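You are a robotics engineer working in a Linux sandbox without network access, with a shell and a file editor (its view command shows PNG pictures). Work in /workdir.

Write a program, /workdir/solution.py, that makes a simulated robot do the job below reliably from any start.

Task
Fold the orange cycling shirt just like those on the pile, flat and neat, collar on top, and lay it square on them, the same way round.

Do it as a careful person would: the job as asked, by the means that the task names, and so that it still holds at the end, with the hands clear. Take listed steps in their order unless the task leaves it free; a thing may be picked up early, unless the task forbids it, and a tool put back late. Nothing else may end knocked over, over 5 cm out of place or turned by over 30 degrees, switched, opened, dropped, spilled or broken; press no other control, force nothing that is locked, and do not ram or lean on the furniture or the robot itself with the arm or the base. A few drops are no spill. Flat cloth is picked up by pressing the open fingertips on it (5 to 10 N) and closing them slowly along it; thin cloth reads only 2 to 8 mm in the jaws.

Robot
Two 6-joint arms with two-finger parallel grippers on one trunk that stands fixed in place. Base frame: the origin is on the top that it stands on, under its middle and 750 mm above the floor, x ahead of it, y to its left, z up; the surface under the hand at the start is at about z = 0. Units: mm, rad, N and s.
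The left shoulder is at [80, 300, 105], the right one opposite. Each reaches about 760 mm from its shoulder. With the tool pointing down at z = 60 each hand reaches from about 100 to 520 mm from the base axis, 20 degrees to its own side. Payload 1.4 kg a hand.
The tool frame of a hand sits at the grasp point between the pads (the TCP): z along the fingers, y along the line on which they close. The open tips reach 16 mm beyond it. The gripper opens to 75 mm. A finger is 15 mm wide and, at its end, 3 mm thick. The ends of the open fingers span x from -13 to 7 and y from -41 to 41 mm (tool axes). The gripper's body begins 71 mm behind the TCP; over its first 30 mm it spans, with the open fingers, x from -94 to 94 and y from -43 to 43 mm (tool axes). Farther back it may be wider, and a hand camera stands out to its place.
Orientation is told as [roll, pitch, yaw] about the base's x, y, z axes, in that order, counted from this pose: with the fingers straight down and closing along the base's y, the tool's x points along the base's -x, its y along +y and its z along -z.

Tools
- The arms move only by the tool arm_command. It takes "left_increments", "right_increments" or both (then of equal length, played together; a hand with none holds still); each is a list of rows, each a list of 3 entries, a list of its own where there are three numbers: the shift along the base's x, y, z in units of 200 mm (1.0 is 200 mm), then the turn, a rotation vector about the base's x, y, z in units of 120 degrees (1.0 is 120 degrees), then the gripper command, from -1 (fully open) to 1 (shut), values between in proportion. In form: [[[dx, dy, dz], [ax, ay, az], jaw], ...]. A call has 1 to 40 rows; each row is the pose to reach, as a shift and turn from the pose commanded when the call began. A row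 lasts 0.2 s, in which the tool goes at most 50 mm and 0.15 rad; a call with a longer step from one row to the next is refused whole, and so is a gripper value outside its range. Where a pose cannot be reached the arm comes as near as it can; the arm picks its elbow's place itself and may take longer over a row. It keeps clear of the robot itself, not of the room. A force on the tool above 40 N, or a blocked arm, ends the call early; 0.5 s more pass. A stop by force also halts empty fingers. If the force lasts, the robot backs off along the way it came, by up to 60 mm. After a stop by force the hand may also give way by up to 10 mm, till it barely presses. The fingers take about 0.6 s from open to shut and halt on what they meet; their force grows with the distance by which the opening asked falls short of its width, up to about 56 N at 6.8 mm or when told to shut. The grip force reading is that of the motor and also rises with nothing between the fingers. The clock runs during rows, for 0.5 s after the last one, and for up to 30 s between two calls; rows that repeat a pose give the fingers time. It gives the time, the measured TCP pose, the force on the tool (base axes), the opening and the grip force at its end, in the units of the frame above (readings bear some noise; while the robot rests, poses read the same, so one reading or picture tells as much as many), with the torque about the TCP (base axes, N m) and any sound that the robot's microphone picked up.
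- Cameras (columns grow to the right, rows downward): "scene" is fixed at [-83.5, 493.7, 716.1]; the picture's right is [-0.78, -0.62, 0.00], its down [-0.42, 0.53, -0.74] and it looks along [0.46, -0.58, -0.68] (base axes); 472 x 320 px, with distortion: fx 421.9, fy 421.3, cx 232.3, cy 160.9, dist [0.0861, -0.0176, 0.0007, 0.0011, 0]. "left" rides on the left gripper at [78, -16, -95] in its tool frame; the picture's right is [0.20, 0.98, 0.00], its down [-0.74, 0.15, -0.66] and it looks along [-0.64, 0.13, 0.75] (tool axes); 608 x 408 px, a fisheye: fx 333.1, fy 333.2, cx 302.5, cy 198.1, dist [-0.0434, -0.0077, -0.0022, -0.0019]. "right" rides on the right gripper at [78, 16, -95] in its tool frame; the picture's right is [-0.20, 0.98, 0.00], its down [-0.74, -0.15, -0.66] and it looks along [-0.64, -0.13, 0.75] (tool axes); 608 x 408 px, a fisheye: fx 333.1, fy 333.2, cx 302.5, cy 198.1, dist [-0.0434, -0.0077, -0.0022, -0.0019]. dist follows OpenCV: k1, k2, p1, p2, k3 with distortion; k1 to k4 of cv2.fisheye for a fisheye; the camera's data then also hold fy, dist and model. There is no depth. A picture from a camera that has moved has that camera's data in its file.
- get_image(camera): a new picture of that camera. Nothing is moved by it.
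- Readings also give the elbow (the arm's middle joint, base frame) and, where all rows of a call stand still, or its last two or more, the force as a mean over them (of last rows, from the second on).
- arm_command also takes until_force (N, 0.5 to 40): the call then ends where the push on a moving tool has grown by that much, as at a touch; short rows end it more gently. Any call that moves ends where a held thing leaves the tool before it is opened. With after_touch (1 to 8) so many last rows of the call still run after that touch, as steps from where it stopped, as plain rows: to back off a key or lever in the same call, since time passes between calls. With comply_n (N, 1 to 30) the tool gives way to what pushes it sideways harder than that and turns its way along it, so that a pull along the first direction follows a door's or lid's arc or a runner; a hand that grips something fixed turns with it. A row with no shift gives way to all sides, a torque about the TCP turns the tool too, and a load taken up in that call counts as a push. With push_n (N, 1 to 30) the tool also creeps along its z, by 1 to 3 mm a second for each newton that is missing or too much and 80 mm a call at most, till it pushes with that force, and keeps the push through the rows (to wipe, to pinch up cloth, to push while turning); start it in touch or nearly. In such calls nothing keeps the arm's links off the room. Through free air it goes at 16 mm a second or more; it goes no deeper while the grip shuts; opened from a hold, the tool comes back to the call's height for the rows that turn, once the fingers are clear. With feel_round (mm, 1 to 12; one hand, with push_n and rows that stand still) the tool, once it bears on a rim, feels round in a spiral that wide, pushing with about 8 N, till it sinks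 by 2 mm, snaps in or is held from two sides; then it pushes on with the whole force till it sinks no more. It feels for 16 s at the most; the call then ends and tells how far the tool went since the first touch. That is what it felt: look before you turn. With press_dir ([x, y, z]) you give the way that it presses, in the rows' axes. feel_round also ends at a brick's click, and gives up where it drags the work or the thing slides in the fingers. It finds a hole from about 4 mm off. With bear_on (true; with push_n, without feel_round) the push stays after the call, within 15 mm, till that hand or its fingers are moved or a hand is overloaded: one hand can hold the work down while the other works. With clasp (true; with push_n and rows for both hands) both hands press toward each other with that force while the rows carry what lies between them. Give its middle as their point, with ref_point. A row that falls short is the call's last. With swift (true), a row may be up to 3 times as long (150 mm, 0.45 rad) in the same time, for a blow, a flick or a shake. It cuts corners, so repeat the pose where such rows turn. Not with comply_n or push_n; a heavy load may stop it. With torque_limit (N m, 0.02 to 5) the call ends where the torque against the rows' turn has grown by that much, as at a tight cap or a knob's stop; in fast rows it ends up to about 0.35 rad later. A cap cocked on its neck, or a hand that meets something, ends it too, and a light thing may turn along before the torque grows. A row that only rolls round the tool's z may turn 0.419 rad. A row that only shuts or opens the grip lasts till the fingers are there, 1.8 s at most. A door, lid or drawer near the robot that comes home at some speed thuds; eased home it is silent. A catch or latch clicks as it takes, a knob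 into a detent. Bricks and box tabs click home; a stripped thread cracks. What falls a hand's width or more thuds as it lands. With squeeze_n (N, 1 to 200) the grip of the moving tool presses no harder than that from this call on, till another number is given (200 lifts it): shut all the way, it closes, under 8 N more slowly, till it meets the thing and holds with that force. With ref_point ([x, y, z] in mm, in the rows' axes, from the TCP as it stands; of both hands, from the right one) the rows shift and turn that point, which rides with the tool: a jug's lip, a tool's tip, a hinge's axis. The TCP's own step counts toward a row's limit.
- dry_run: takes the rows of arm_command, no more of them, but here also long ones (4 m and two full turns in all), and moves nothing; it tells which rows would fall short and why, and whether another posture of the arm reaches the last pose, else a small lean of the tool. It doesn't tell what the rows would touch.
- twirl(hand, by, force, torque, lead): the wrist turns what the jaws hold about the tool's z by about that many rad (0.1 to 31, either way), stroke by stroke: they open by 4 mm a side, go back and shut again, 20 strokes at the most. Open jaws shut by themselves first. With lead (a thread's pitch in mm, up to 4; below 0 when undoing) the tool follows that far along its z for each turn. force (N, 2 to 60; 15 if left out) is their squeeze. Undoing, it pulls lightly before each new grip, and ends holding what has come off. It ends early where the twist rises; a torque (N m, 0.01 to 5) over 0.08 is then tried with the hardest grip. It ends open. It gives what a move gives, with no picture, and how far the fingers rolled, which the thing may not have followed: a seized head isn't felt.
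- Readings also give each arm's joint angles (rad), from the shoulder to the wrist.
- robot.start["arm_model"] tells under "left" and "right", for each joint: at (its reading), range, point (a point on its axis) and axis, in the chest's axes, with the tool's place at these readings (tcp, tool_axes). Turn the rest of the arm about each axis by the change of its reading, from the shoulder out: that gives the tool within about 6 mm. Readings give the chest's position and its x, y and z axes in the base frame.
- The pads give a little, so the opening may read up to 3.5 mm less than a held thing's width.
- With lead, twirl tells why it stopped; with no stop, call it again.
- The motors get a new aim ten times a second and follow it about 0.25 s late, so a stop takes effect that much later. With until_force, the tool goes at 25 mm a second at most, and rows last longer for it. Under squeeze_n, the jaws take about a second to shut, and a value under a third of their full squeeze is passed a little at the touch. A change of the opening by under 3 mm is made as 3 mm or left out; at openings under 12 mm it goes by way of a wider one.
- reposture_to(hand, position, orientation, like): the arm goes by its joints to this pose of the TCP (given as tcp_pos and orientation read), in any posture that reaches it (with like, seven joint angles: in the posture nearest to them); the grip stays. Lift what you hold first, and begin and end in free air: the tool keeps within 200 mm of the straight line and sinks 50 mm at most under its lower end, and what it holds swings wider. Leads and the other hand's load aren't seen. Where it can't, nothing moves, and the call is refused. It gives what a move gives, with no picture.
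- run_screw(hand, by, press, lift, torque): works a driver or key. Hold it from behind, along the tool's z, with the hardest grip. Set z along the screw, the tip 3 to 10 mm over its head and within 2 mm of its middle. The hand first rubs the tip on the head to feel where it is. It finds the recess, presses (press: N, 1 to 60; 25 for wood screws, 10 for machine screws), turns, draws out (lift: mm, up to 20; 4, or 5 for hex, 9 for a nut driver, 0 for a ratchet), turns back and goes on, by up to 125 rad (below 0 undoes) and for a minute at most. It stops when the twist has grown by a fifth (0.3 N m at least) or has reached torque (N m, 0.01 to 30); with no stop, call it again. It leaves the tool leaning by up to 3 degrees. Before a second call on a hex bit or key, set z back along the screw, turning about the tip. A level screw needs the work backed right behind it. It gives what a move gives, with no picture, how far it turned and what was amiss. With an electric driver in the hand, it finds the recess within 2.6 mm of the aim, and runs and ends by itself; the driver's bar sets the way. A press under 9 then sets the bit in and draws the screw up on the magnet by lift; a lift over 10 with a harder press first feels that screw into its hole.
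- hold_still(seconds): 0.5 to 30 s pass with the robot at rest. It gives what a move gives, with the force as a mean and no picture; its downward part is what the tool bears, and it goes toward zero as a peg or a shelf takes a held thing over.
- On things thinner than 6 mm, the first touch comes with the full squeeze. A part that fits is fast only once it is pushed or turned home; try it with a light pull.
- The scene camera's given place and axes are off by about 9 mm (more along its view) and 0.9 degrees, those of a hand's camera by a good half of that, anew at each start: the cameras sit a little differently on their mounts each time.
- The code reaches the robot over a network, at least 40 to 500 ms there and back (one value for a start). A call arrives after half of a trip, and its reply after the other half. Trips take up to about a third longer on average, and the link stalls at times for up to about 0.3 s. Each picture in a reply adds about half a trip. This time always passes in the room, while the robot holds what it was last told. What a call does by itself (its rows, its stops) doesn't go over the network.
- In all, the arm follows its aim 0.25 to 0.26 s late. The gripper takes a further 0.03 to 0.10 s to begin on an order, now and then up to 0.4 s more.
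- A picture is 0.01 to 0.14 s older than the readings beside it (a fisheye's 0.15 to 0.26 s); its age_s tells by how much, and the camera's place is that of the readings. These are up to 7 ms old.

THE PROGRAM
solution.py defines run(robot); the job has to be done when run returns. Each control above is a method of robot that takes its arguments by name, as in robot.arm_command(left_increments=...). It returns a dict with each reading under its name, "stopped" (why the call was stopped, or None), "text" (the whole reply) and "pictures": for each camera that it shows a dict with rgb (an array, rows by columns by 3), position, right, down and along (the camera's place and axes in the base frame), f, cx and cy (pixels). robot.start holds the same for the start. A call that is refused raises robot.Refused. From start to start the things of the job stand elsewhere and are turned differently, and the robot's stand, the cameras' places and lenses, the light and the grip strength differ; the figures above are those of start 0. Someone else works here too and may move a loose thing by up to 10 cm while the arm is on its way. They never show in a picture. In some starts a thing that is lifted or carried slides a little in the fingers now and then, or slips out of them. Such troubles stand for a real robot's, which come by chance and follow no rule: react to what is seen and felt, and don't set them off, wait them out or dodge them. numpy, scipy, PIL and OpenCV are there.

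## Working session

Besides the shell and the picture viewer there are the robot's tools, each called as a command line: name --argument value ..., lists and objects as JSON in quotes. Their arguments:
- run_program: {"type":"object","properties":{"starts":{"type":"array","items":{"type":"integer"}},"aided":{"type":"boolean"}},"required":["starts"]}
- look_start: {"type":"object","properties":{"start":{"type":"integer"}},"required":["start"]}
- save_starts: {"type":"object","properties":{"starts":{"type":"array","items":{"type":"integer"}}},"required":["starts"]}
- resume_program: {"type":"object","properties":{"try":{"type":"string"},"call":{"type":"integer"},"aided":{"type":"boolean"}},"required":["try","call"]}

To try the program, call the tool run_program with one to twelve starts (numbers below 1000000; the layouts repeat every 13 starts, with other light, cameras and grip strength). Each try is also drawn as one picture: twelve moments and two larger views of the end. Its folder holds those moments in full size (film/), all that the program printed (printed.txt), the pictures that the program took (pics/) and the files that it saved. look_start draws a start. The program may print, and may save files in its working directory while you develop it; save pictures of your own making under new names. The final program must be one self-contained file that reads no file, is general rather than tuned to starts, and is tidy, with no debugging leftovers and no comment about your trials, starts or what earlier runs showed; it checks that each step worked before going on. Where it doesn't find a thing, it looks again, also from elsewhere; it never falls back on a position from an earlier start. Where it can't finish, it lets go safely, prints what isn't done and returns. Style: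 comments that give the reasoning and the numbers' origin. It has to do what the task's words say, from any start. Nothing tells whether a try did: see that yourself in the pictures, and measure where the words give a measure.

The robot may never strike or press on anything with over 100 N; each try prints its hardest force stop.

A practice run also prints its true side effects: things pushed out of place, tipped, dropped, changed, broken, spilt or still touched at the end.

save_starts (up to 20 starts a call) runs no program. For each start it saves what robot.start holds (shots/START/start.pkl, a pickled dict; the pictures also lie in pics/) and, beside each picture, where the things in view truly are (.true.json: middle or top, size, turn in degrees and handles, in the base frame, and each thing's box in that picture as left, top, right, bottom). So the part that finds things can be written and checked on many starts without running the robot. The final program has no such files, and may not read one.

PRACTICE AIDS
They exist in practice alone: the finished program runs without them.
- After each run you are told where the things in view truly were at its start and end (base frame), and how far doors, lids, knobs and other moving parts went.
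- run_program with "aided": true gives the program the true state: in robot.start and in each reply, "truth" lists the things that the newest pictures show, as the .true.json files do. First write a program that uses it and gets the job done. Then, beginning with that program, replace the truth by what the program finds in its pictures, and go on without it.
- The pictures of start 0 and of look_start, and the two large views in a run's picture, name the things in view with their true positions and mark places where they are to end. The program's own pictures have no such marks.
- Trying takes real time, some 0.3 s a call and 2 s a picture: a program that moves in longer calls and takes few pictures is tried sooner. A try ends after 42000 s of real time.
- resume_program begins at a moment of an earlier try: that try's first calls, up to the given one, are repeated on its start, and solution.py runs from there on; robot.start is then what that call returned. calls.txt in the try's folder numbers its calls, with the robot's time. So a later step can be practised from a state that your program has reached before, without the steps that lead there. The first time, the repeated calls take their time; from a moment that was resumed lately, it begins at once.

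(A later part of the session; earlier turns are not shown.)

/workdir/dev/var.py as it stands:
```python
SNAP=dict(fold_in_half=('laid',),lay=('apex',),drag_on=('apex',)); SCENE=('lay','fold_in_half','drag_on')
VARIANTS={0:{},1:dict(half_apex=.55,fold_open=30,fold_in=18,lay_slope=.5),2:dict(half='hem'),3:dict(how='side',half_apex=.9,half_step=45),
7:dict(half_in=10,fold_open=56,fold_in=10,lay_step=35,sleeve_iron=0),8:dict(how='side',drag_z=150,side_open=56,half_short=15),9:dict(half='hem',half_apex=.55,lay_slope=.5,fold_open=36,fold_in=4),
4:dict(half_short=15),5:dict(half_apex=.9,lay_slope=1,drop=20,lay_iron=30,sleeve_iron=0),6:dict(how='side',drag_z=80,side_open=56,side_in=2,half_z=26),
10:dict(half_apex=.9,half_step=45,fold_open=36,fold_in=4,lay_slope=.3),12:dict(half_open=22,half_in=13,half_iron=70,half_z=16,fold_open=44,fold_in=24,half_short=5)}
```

View /workdir/dev/m1.png

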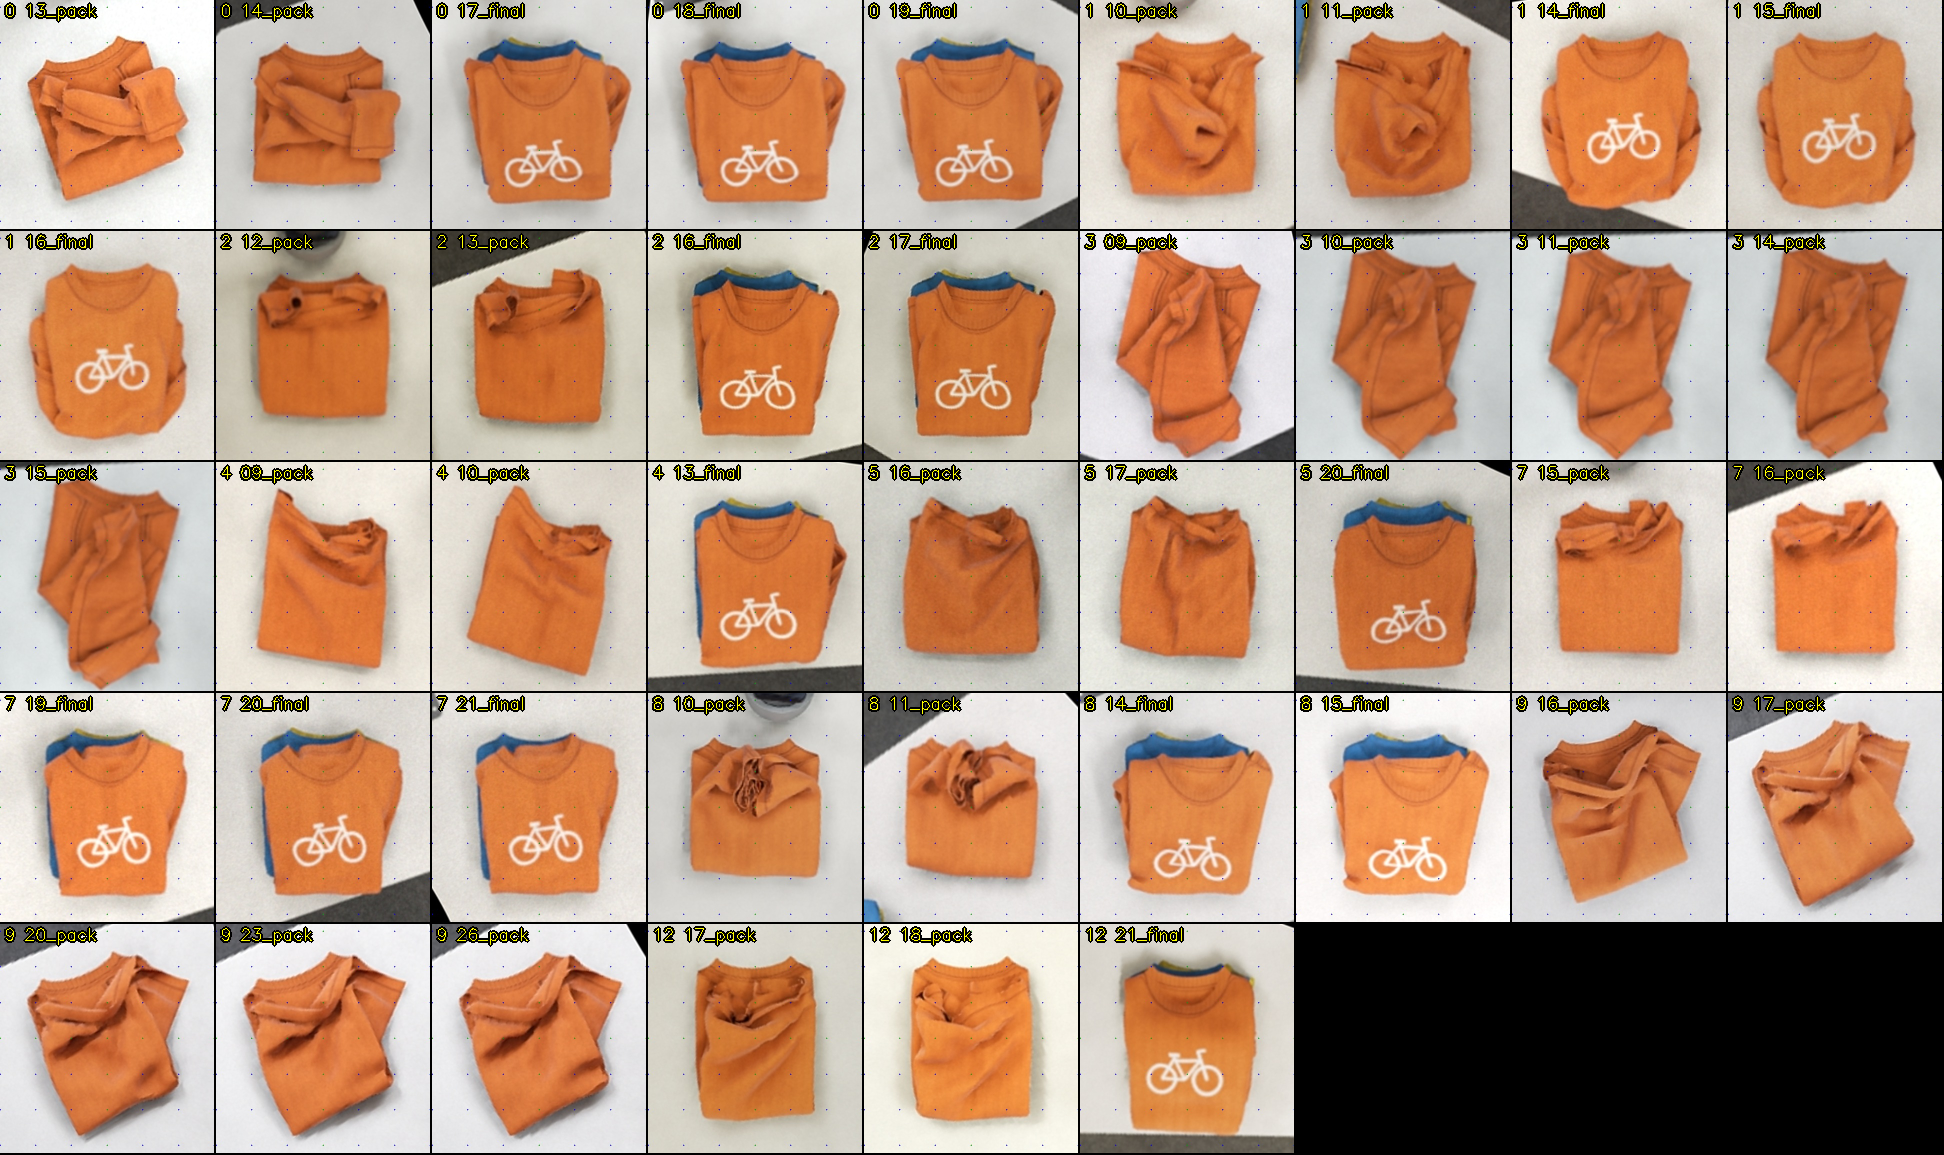

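View /workdir/dev/m2.png

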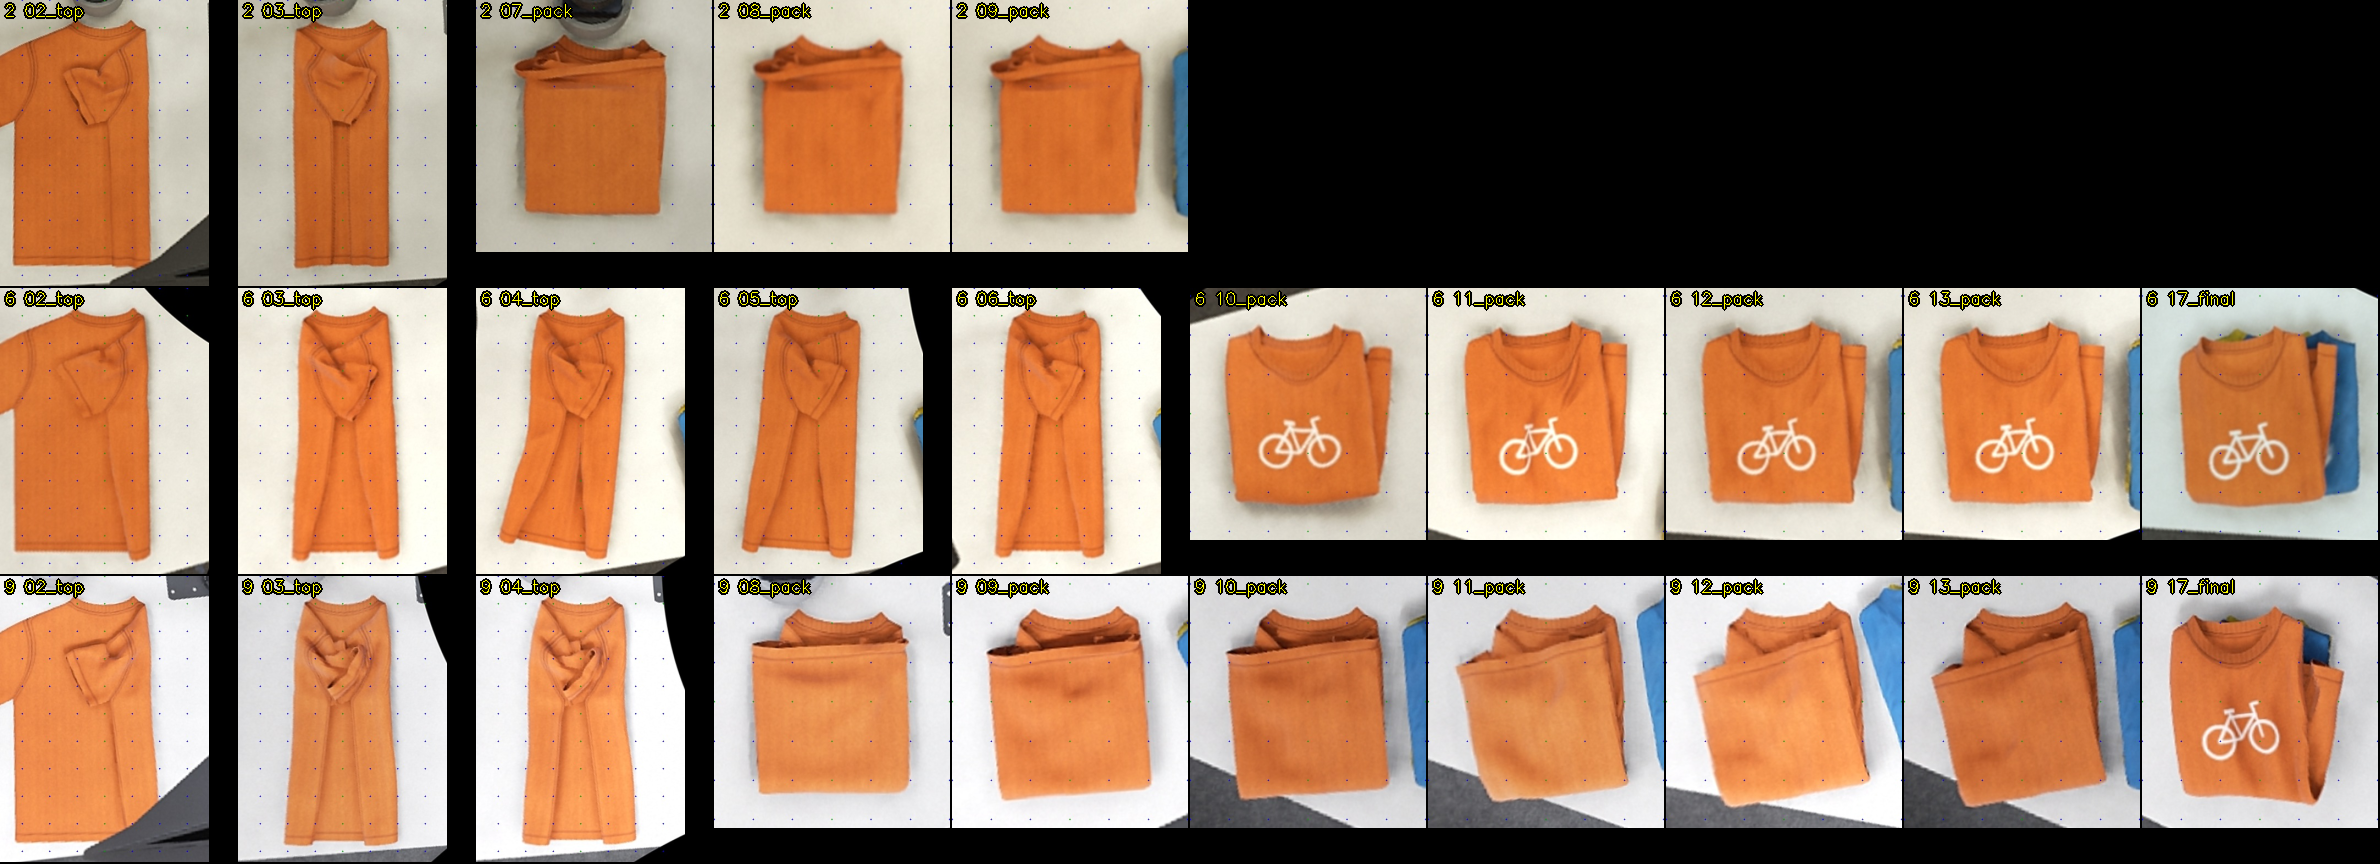

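```bash
cd /workdir; grep -n "def \|^P = " old/src12/d_job.py | head -60; sed -n '/^P = /,/^$/p' old/src12/d_job.py; sed -n '/def lay_strain/,/def best_pushes/p;/def turn_round/,$p' old/src12/d_job.py; cat old/src13/var.py
```

```text
5:P = dict(vh=80, wide=12, apex=0.7, push=10, half_apex=0.65, lay_back=15, lay_slope=0.85, hem_open=44, fold_open=44, fold_in=8,
13:def arc(start, end, headings, rise, z_end):
21:def mirror(point, a, b):
26:def part(ways, first, last=None):
30:def step_of(ways, i):
34:def pressing(postures, newtons):
38:def hover(grips, opening):
50:def set_down(grips):
58:def pinch(grips, opening):
74:def holding(arms, least=0.5):
78:def aimed(arms):
82:def rise(arms):
90:def let_go(arms, forward=np.zeros(2), opening=30, iron=0):
98:def carry(ways, step):
117:def displacement(arm, expected, z):
131:def fit_box(points, frame):
142:def placed(shape, origins, angles):
148:def candidates(xs, ys, degrees):
153:def rim(length, width):
158:def pushed(pile, origins, angles, pushes, share=1.0, gap=0.0):
172:    def __init__(self, robot):
181:    def alone(self, arm):
186:    def one_hand(self, ways, level=1):
197:    def two_hands(self, ways):
205:    def strain(self, grips):
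212:    def look(self, region, side=0):
216:    def survey(self):
241:    def find_pile(self, views):
267:    def watch_pile(self):
277:    def watch(self, folded=()):
290:    def watch_packet(self):
301:    def take(self, ways, opening, expected, z=4):
326:    def turn_over(self, held, inward, target, forward=15):
340:    def fold_hem(self, side, attempt):
345:    def fold_sleeve(self, side, attempt):
352:    def plough(self, side):
367:    def sticking_out(self, outline, side):
373:    def slide(self, start, goal, z, swings=(0,)):
398:    def bring_in_reach(self):
419:    def fold_in_half(self, outline):
456:    def lay_strain(self, origins, angles):
461:    def push_pile(self, cost):
467:        def outcomes(origins, angles, pushes):
500:    def draw_pile_near(self):
510:    def put_pile_back(self, home):
512:        def away(origins, angles):
525:    def turn_round(self):
541:    def lay(self, outline):
579:    def run(self):
628:def run(robot):
P = dict(vh=80, wide=12, apex=0.7, push=10, half_apex=0.65, lay_back=15, lay_slope=0.85, hem_open=44, fold_open=44, fold_in=8,
         close_rows=12, u1=36, iron=16, drop=12, inset=26, hem_first=None, plough=0.45, hem_half=84, hem_dir=90, one_hand=False,
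         tilt=0.13, plough_z=6)

    def lay_strain(self, origins, angles):
        """`strain` over the pile, from where the shirt begins to touch it to where the hands let go."""
        half = self.pile.length / 2
        return self.strain(placed(np.array([(u, v) for u in (half - 14, -half - 20) for v in (62, -62)]), origins, angles))

    def push_pile(self, cost):
        """Pushes the pile by its lowest shirt's edge: the first of the best one or two pushes toward
        a place that `cost` finds good."""
        pile, f = self.pile, self.pile.frame
        kinds = np.array(list(itertools.product(np.arange(4) * np.pi / 2, np.arange(20, 340, 20), np.arange(-4, 4.1, 1) / 1000)))

        def outcomes(origins, angles, pushes):
            fine = np.ones(len(pushes), bool)
            for share, gap in ((0, 30), (0.5, 0), (1, 0)):
                ends, turns, tips = pushed(pile, origins, angles, pushes, share, gap)
                fine &= np.abs(np.min([arm.reach(tips) for arm in self.arms], axis=0) - 375) < 165
                fine &= self.table.margin(placed(box(pile.length, pile.width), ends, turns)).min(1) > 10 * (share > 0) - 10
                if not self.packet.height:
                    for points, room in ((ends, pile.width / 2 + 30), (tips, 70)):
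                        fine &= np.linalg.norm(points - self.packet.frame.origin, axis=1) > room + self.packet.length / 2
            return ends, turns, np.where(fine, 0.05 * pushes[:, 1] + 1500 * np.abs(pushes[:, 2]), np.inf)

        ends, turns, effort = outcomes(f.origin[None], np.full(len(kinds), f.angle), kinds)
        total = effort + cost(ends, turns)
        for i in np.flatnonzero(np.isfinite(effort)):
            then = outcomes(ends[i][None], np.full(len(kinds), turns[i]), kinds)
            total[i] = min(total[i], effort[i] + 20 + (then[2] + cost(*then[:2])).min())
        best = np.argmin(total)
        if not total[best] < cost(f.origin[None], np.array([f.angle]))[0]:
            return False
        way = []
        for share, gap in [(0, 30)] + [(s, 0) for s in np.linspace(0, 1, 6)]:
            _, (angle,), (tip,) = pushed(pile, f.origin[None], np.array([f.angle]), kinds[[best]], share, gap)
            ahead = toward(angle + kinds[best, 0])
            way.append(aim_at(tip, 8, bearing(ahead) + np.pi / 2, 0.4 * ahead))
        note("goal", kinds[best] * [2 / np.pi, 1, 1000], ends[best], float(np.degrees(wrap(turns[best]))), float(total[best]))
        ways = self.one_hand([way], 7)
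        hover(shifted(step_of(ways, 0), [0, 0, 20]), 74)
        move(ways, 14, touching=True)
        move(through(shifted(step_of(ways, -1), at(-25 * ahead, 0))), 20)
        rise(ways)
        pile.frame = Frame(ends[best], turns[best])
        return True

    def draw_pile_near(self):
        """Brings the pile within both hands' reach, if it is not."""
        for _ in range(4):
            f = self.pile.frame
            if self.lay_strain(f.origin[None], np.array([f.angle]))[0] < 235:
                return
            if not self.push_pile(lambda origins, angles: 2 * np.maximum(self.lay_strain(origins, angles) - 210, 0)):
                return
            self.watch_pile()

    def put_pile_back(self, home):
        """Pushes the pile home, following it by the shirt on top."""
        def away(origins, angles):
            return np.linalg.norm(origins - home.origin, axis=1) + 90 * np.abs(wrap(angles - home.angle))

        under = self.packet.frame.seen(self.pile.frame)
        for _ in range(4):
            f = self.pile.frame
            if away(f.origin[None], np.array([f.angle]))[0] < 28 or not self.push_pile(away):
                return
            self.packet.frame = self.pile.frame
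            self.watch_packet()
            self.pile.frame = self.packet.frame.moved(*under)
            note("final", self, self.last.picture())

    def turn_round(self):
    def turn_round(self):
        """Turns the packet fold first to the robot, on a free place that both hands reach."""
        """Turns the packet fold first to the robot, on a free place that both hands reach."""
        packet = self.packet
        packet = self.packet
        radius = np.hypot(packet.length, packet.width) / 2
        radius = np.hypot(packet.length, packet.width) / 2
        origins, angles = candidates(np.arange(300, 420, 10), np.arange(-260, 261, 10), np.arange(-30, 31, 5))
        origins, angles = candidates(np.arange(300, 420, 10), np.arange(-260, 261, 10), np.arange(-30, 31, 5))
        free = (self.table.margin(origins) > radius) & (edge_distance(origins, self.pile.corners()) > radius + 15)
        free = (self.table.margin(origins) > radius) & (edge_distance(origins, self.pile.corners()) > radius + 15)
        if not free.any():
        if not free.any():
            raise Trouble("there is no room to turn the folded shirt")
            raise Trouble("there is no room to turn the folded shirt")
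        strain = self.strain(placed(np.array([(-packet.length / 2, 65), (-packet.length / 2, -65)]), origins, angles))
        strain = self.strain(placed(np.array([(-packet.length / 2, 65), (-packet.length / 2, -65)]), origins, angles))
        cost = strain + 0.3 * np.linalg.norm(origins - packet.frame.origin, axis=1) + 100 * np.abs(wrap(angles - self.pile.frame.angle))
        cost = strain + 0.3 * np.linalg.norm(origins - packet.frame.origin, axis=1) + 100 * np.abs(wrap(angles - self.pile.frame.angle))
        best = np.argmin(np.where(free, cost, np.inf))
        best = np.argmin(np.where(free, cost, np.inf))
        goal = Frame(origins[best], angles[best] + np.pi)
        goal = Frame(origins[best], angles[best] + np.pi)
        note("goal", goal.origin, float(np.degrees(goal.angle)), float(strain[best]))
        note("goal", goal.origin, float(np.degrees(goal.angle)), float(strain[best]))
        self.slide(packet.frame, goal, 6, (0, 2 * np.pi, -2 * np.pi))
        self.slide(packet.frame, goal, 6, (0, 2 * np.pi, -2 * np.pi))
        packet.frame = goal
        packet.frame = goal


    def lay(self, outline):
    def lay(self, outline):
        """Lifts the packet by the corners of its fold and lays it on the pile, collar up."""
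        """Lifts the packet by the corners of its fold and lays it on the pile, collar up."""
        packet, goal, height = self.packet, self.pile.frame, self.pile.height
        packet, goal, height = self.packet, self.pile.frame, self.pile.height
        near_fold = outline[outline[:, 0] > packet.length / 2 - 50, 1]
        near_fold = outline[outline[:, 0] > packet.length / 2 - 50, 1]
        f = packet.frame.moved([0, (near_fold.max() + near_fold.min()) / 2])
        f = packet.frame.moved([0, (near_fold.max() + near_fold.min()) / 2])
        outline = f.local(self.outline)
        outline = f.local(self.outline)
        half, hang = max(np.ptp(near_fold) / 2 - P['inset'], 58), packet.length - 10
        half, hang = max(np.ptp(near_fold) / 2 - P['inset'], 58), packet.length - 10
        facing = np.sign(np.cos(f.angle - goal.angle))
        facing = np.sign(np.cos(f.angle - goal.angle))
        swing = wrap(goal.angle - f.angle + (facing < 0) * np.pi)
        swing = wrap(goal.angle - f.angle + (facing < 0) * np.pi)
        end, top = self.pile.length / 2 - 18, height + hang + 18
        end, top = self.pile.length / 2 - 18, height + hang + 18
        first = goal.moved([end - hang - P['lay_back'], 0])
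        first = goal.moved([end - hang - P['lay_back'], 0])
        ways = []
        ways = []
        for side in (1, -1):
        for side in (1, -1):
            fold = outline[(np.abs(outline[:, 1] - side * half) < 10) & (outline[:, 0] > 0), 0].max()
            fold = outline[(np.abs(outline[:, 1] - side * half) < 10) & (outline[:, 0] > 0), 0].max()
            held = f.moved([fold - P['fold_in'], 0])
            held = f.moved([fold - P['fold_in'], 0])
            heading, inward = f.angle, -0.25 * side
            heading, inward = f.angle, -0.25 * side
            way = [aim_at(held.world([0, side * half]), packet.height + 2, heading, [-P['tilt'], inward] @ f.axes)]
            way = [aim_at(held.world([0, side * half]), packet.height + 2, heading, [-P['tilt'], inward] @ f.axes)]
            way += [aim_at(held.world([-0.2 * hang * s * s, side * half]), packet.height + 20 + (top - packet.height - 20) * s, heading, inward * f.axes[1])
            way += [aim_at(held.world([-0.2 * hang * s * s, side * half]), packet.height + 20 + (top - packet.height - 20) * s, heading, inward * f.axes[1])
                    for s in (0.15, 0.45, 0.75, 1)]
                    for s in (0.15, 0.45, 0.75, 1)]
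            for s in (0.33, 0.67, 1):
            for s in (0.33, 0.67, 1):
                between = held.moved([-0.2 * hang, 0]).between(first, s, swing * s)
                between = held.moved([-0.2 * hang, 0]).between(first, s, swing * s)
                way.append(aim_at(between.world([0, side * half]), top, heading + swing * s, inward * between.axes[1]))
                way.append(aim_at(between.world([0, side * half]), top, heading + swing * s, inward * between.axes[1]))
            for s in (0.15, 0.35, 0.55, 0.75, 0.9, 1):
            for s in (0.15, 0.35, 0.55, 0.75, 0.9, 1):
                z = height + P['drop'] + hang * (P['lay_slope'] * (1 - s) + (1 - P['lay_slope']) * np.sqrt(1 - s * s))
                z = height + P['drop'] + hang * (P['lay_slope'] * (1 - s) + (1 - P['lay_slope']) * np.sqrt(1 - s * s))
                way.append(aim_at(goal.world([end - (hang + P['lay_back']) * (1 - s), facing * side * half]), z, heading + swing,
                way.append(aim_at(goal.world([end - (hang + P['lay_back']) * (1 - s), facing * side * half]), z, heading + swing,
                                  facing * inward * goal.axes[1]))
                                  facing * inward * goal.axes[1]))
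            ways.append(way)
            ways.append(way)
        ways = self.two_hands(ways)
        ways = self.two_hands(ways)
        if not self.take(ways, P['fold_open'], self.outline, packet.height + 9):
        if not self.take(ways, P['fold_open'], self.outline, packet.height + 9):
            return False
            return False
        for span, step in (((1, 5), 24), ((5, 8), 20), ((8, 11), 16), ((11, None), 15)):
        for span, step in (((1, 5), 24), ((5, 8), 20), ((8, 11), 16), ((11, None), 15)):
            if not carry(part(ways, *span), step):
            if not carry(part(ways, *span), step):
                return False
                return False
            note("apex", *ways)
            note("apex", *ways)
        let_go(ways, 16 * goal.axes[0], 34, P['iron'])
        let_go(ways, 16 * goal.axes[0], 34, P['iron'])
        self.packet = Packet(goal, packet.length, packet.width, height)
        self.packet = Packet(goal, packet.length, packet.width, height)
        return True
        return True


    def run(self):
    def run(self):
        self.survey()
        self.survey()
        folded = []
        folded = []
        for side in (1, -1):
        for side in (1, -1):
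            for attempt in range(4 * bool(P['hem_first'])):
            for attempt in range(4 * bool(P['hem_first'])):
                self.watch(folded)
                self.watch(folded)
                if self.fold_hem(side, attempt):
                if self.fold_hem(side, attempt):
                    break
                    break
            for attempt in range(4):
            for attempt in range(4):
                self.watch(folded)
                self.watch(folded)
                if self.fold_sleeve(side, attempt):
                if self.fold_sleeve(side, attempt):
                    break
                    break
            else:
            else:
                raise Trouble("a sleeve could not be pinched")
                raise Trouble("a sleeve could not be pinched")
            folded.append(side)
            folded.append(side)
            if P['plough']:
            if P['plough']:
                self.watch(folded)
                self.watch(folded)
                self.plough(side)
                self.plough(side)
        outline = self.watch(folded)
        outline = self.watch(folded)
        for side in (1, -1):
        for side in (1, -1):
            if self.sticking_out(outline, side) > 30:
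            if self.sticking_out(outline, side) > 30:
                P['plough'] = 0.7
                P['plough'] = 0.7
                self.plough(side)
                self.plough(side)
                outline = self.watch(folded)
                outline = self.watch(folded)
        if self.bring_in_reach():
        if self.bring_in_reach():
            outline = self.watch(folded)
            outline = self.watch(folded)
        for attempt in range(4):
        for attempt in range(4):
            if self.fold_in_half(outline):
            if self.fold_in_half(outline):
                break
                break
            outline = self.watch(folded)
            outline = self.watch(folded)
        else:
        else:
            raise Trouble("the hem could not be pinched")
            raise Trouble("the hem could not be pinched")
        self.watch_packet()
        self.watch_packet()
        self.watch_pile()
        self.watch_pile()
        home = self.pile.frame
        home = self.pile.frame
        self.draw_pile_near()
        self.draw_pile_near()
        self.turn_round()
        self.turn_round()
        for attempt in range(4):
        for attempt in range(4):
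            if self.lay(self.watch_packet()):
            if self.lay(self.watch_packet()):
                break
                break
        else:
        else:
            raise Trouble("the folded shirt could not be lifted")
            raise Trouble("the folded shirt could not be lifted")
        self.watch_packet()
        self.watch_packet()
        note("final", self, self.last.picture())
        note("final", self, self.last.picture())
        self.put_pile_back(home)
        self.put_pile_back(home)
        for arm in self.arms:
        for arm in self.arms:
            arm.park()
            arm.park()




def run(robot):
def run(robot):
    job = Job(robot)
    job = Job(robot)
    try:
    try:
        job.run()
        job.run()
    except Trouble as trouble:
    except Trouble as trouble:
        print("Not done:", trouble)
        print("Not done:", trouble)
SNAP=dict(fold_in_half=('laid',),lay=('apex',)); SCENE=('lay','fold_in_half')
SLOW=dict(swing=(0.1,0.28,0.5,0.7,0.88),swing_step=48); MID=dict(swing=(0.1,0.28,0.5,0.7,0.88)); FAST=dict(swing=(0.2,0.55,0.88))
VARIANTS={0:dict(stop=1),1:dict(stop=1,half_z=16,half_apex=.35,**SLOW),2:dict(stop=1,half='hem',**FAST),3:dict(stop=1,half_z=24,half_apex=.7,sleeve_iron=0,**MID),
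9:dict(stop=1,half='hem',half_z=16,roll_z=150,vh=84),8:dict(stop=1,half_open=22,half_in=6,half_step=45,drag_z=30,bulge=10),7:dict(stop=1,half_apex=.35,half_iron=70,half_short=40,sleeve_iron=40,**FAST),
4:{},5:dict(half='hem',roll_z=90,**MID),6:dict(half_apex=.7,half_z=16,vh=84,**SLOW),10:dict(half_open=22,half_in=6,drag_z=60,**FAST),12:dict(half='hem',half_z=24,bulge=35,sleeve_iron=40)}
```

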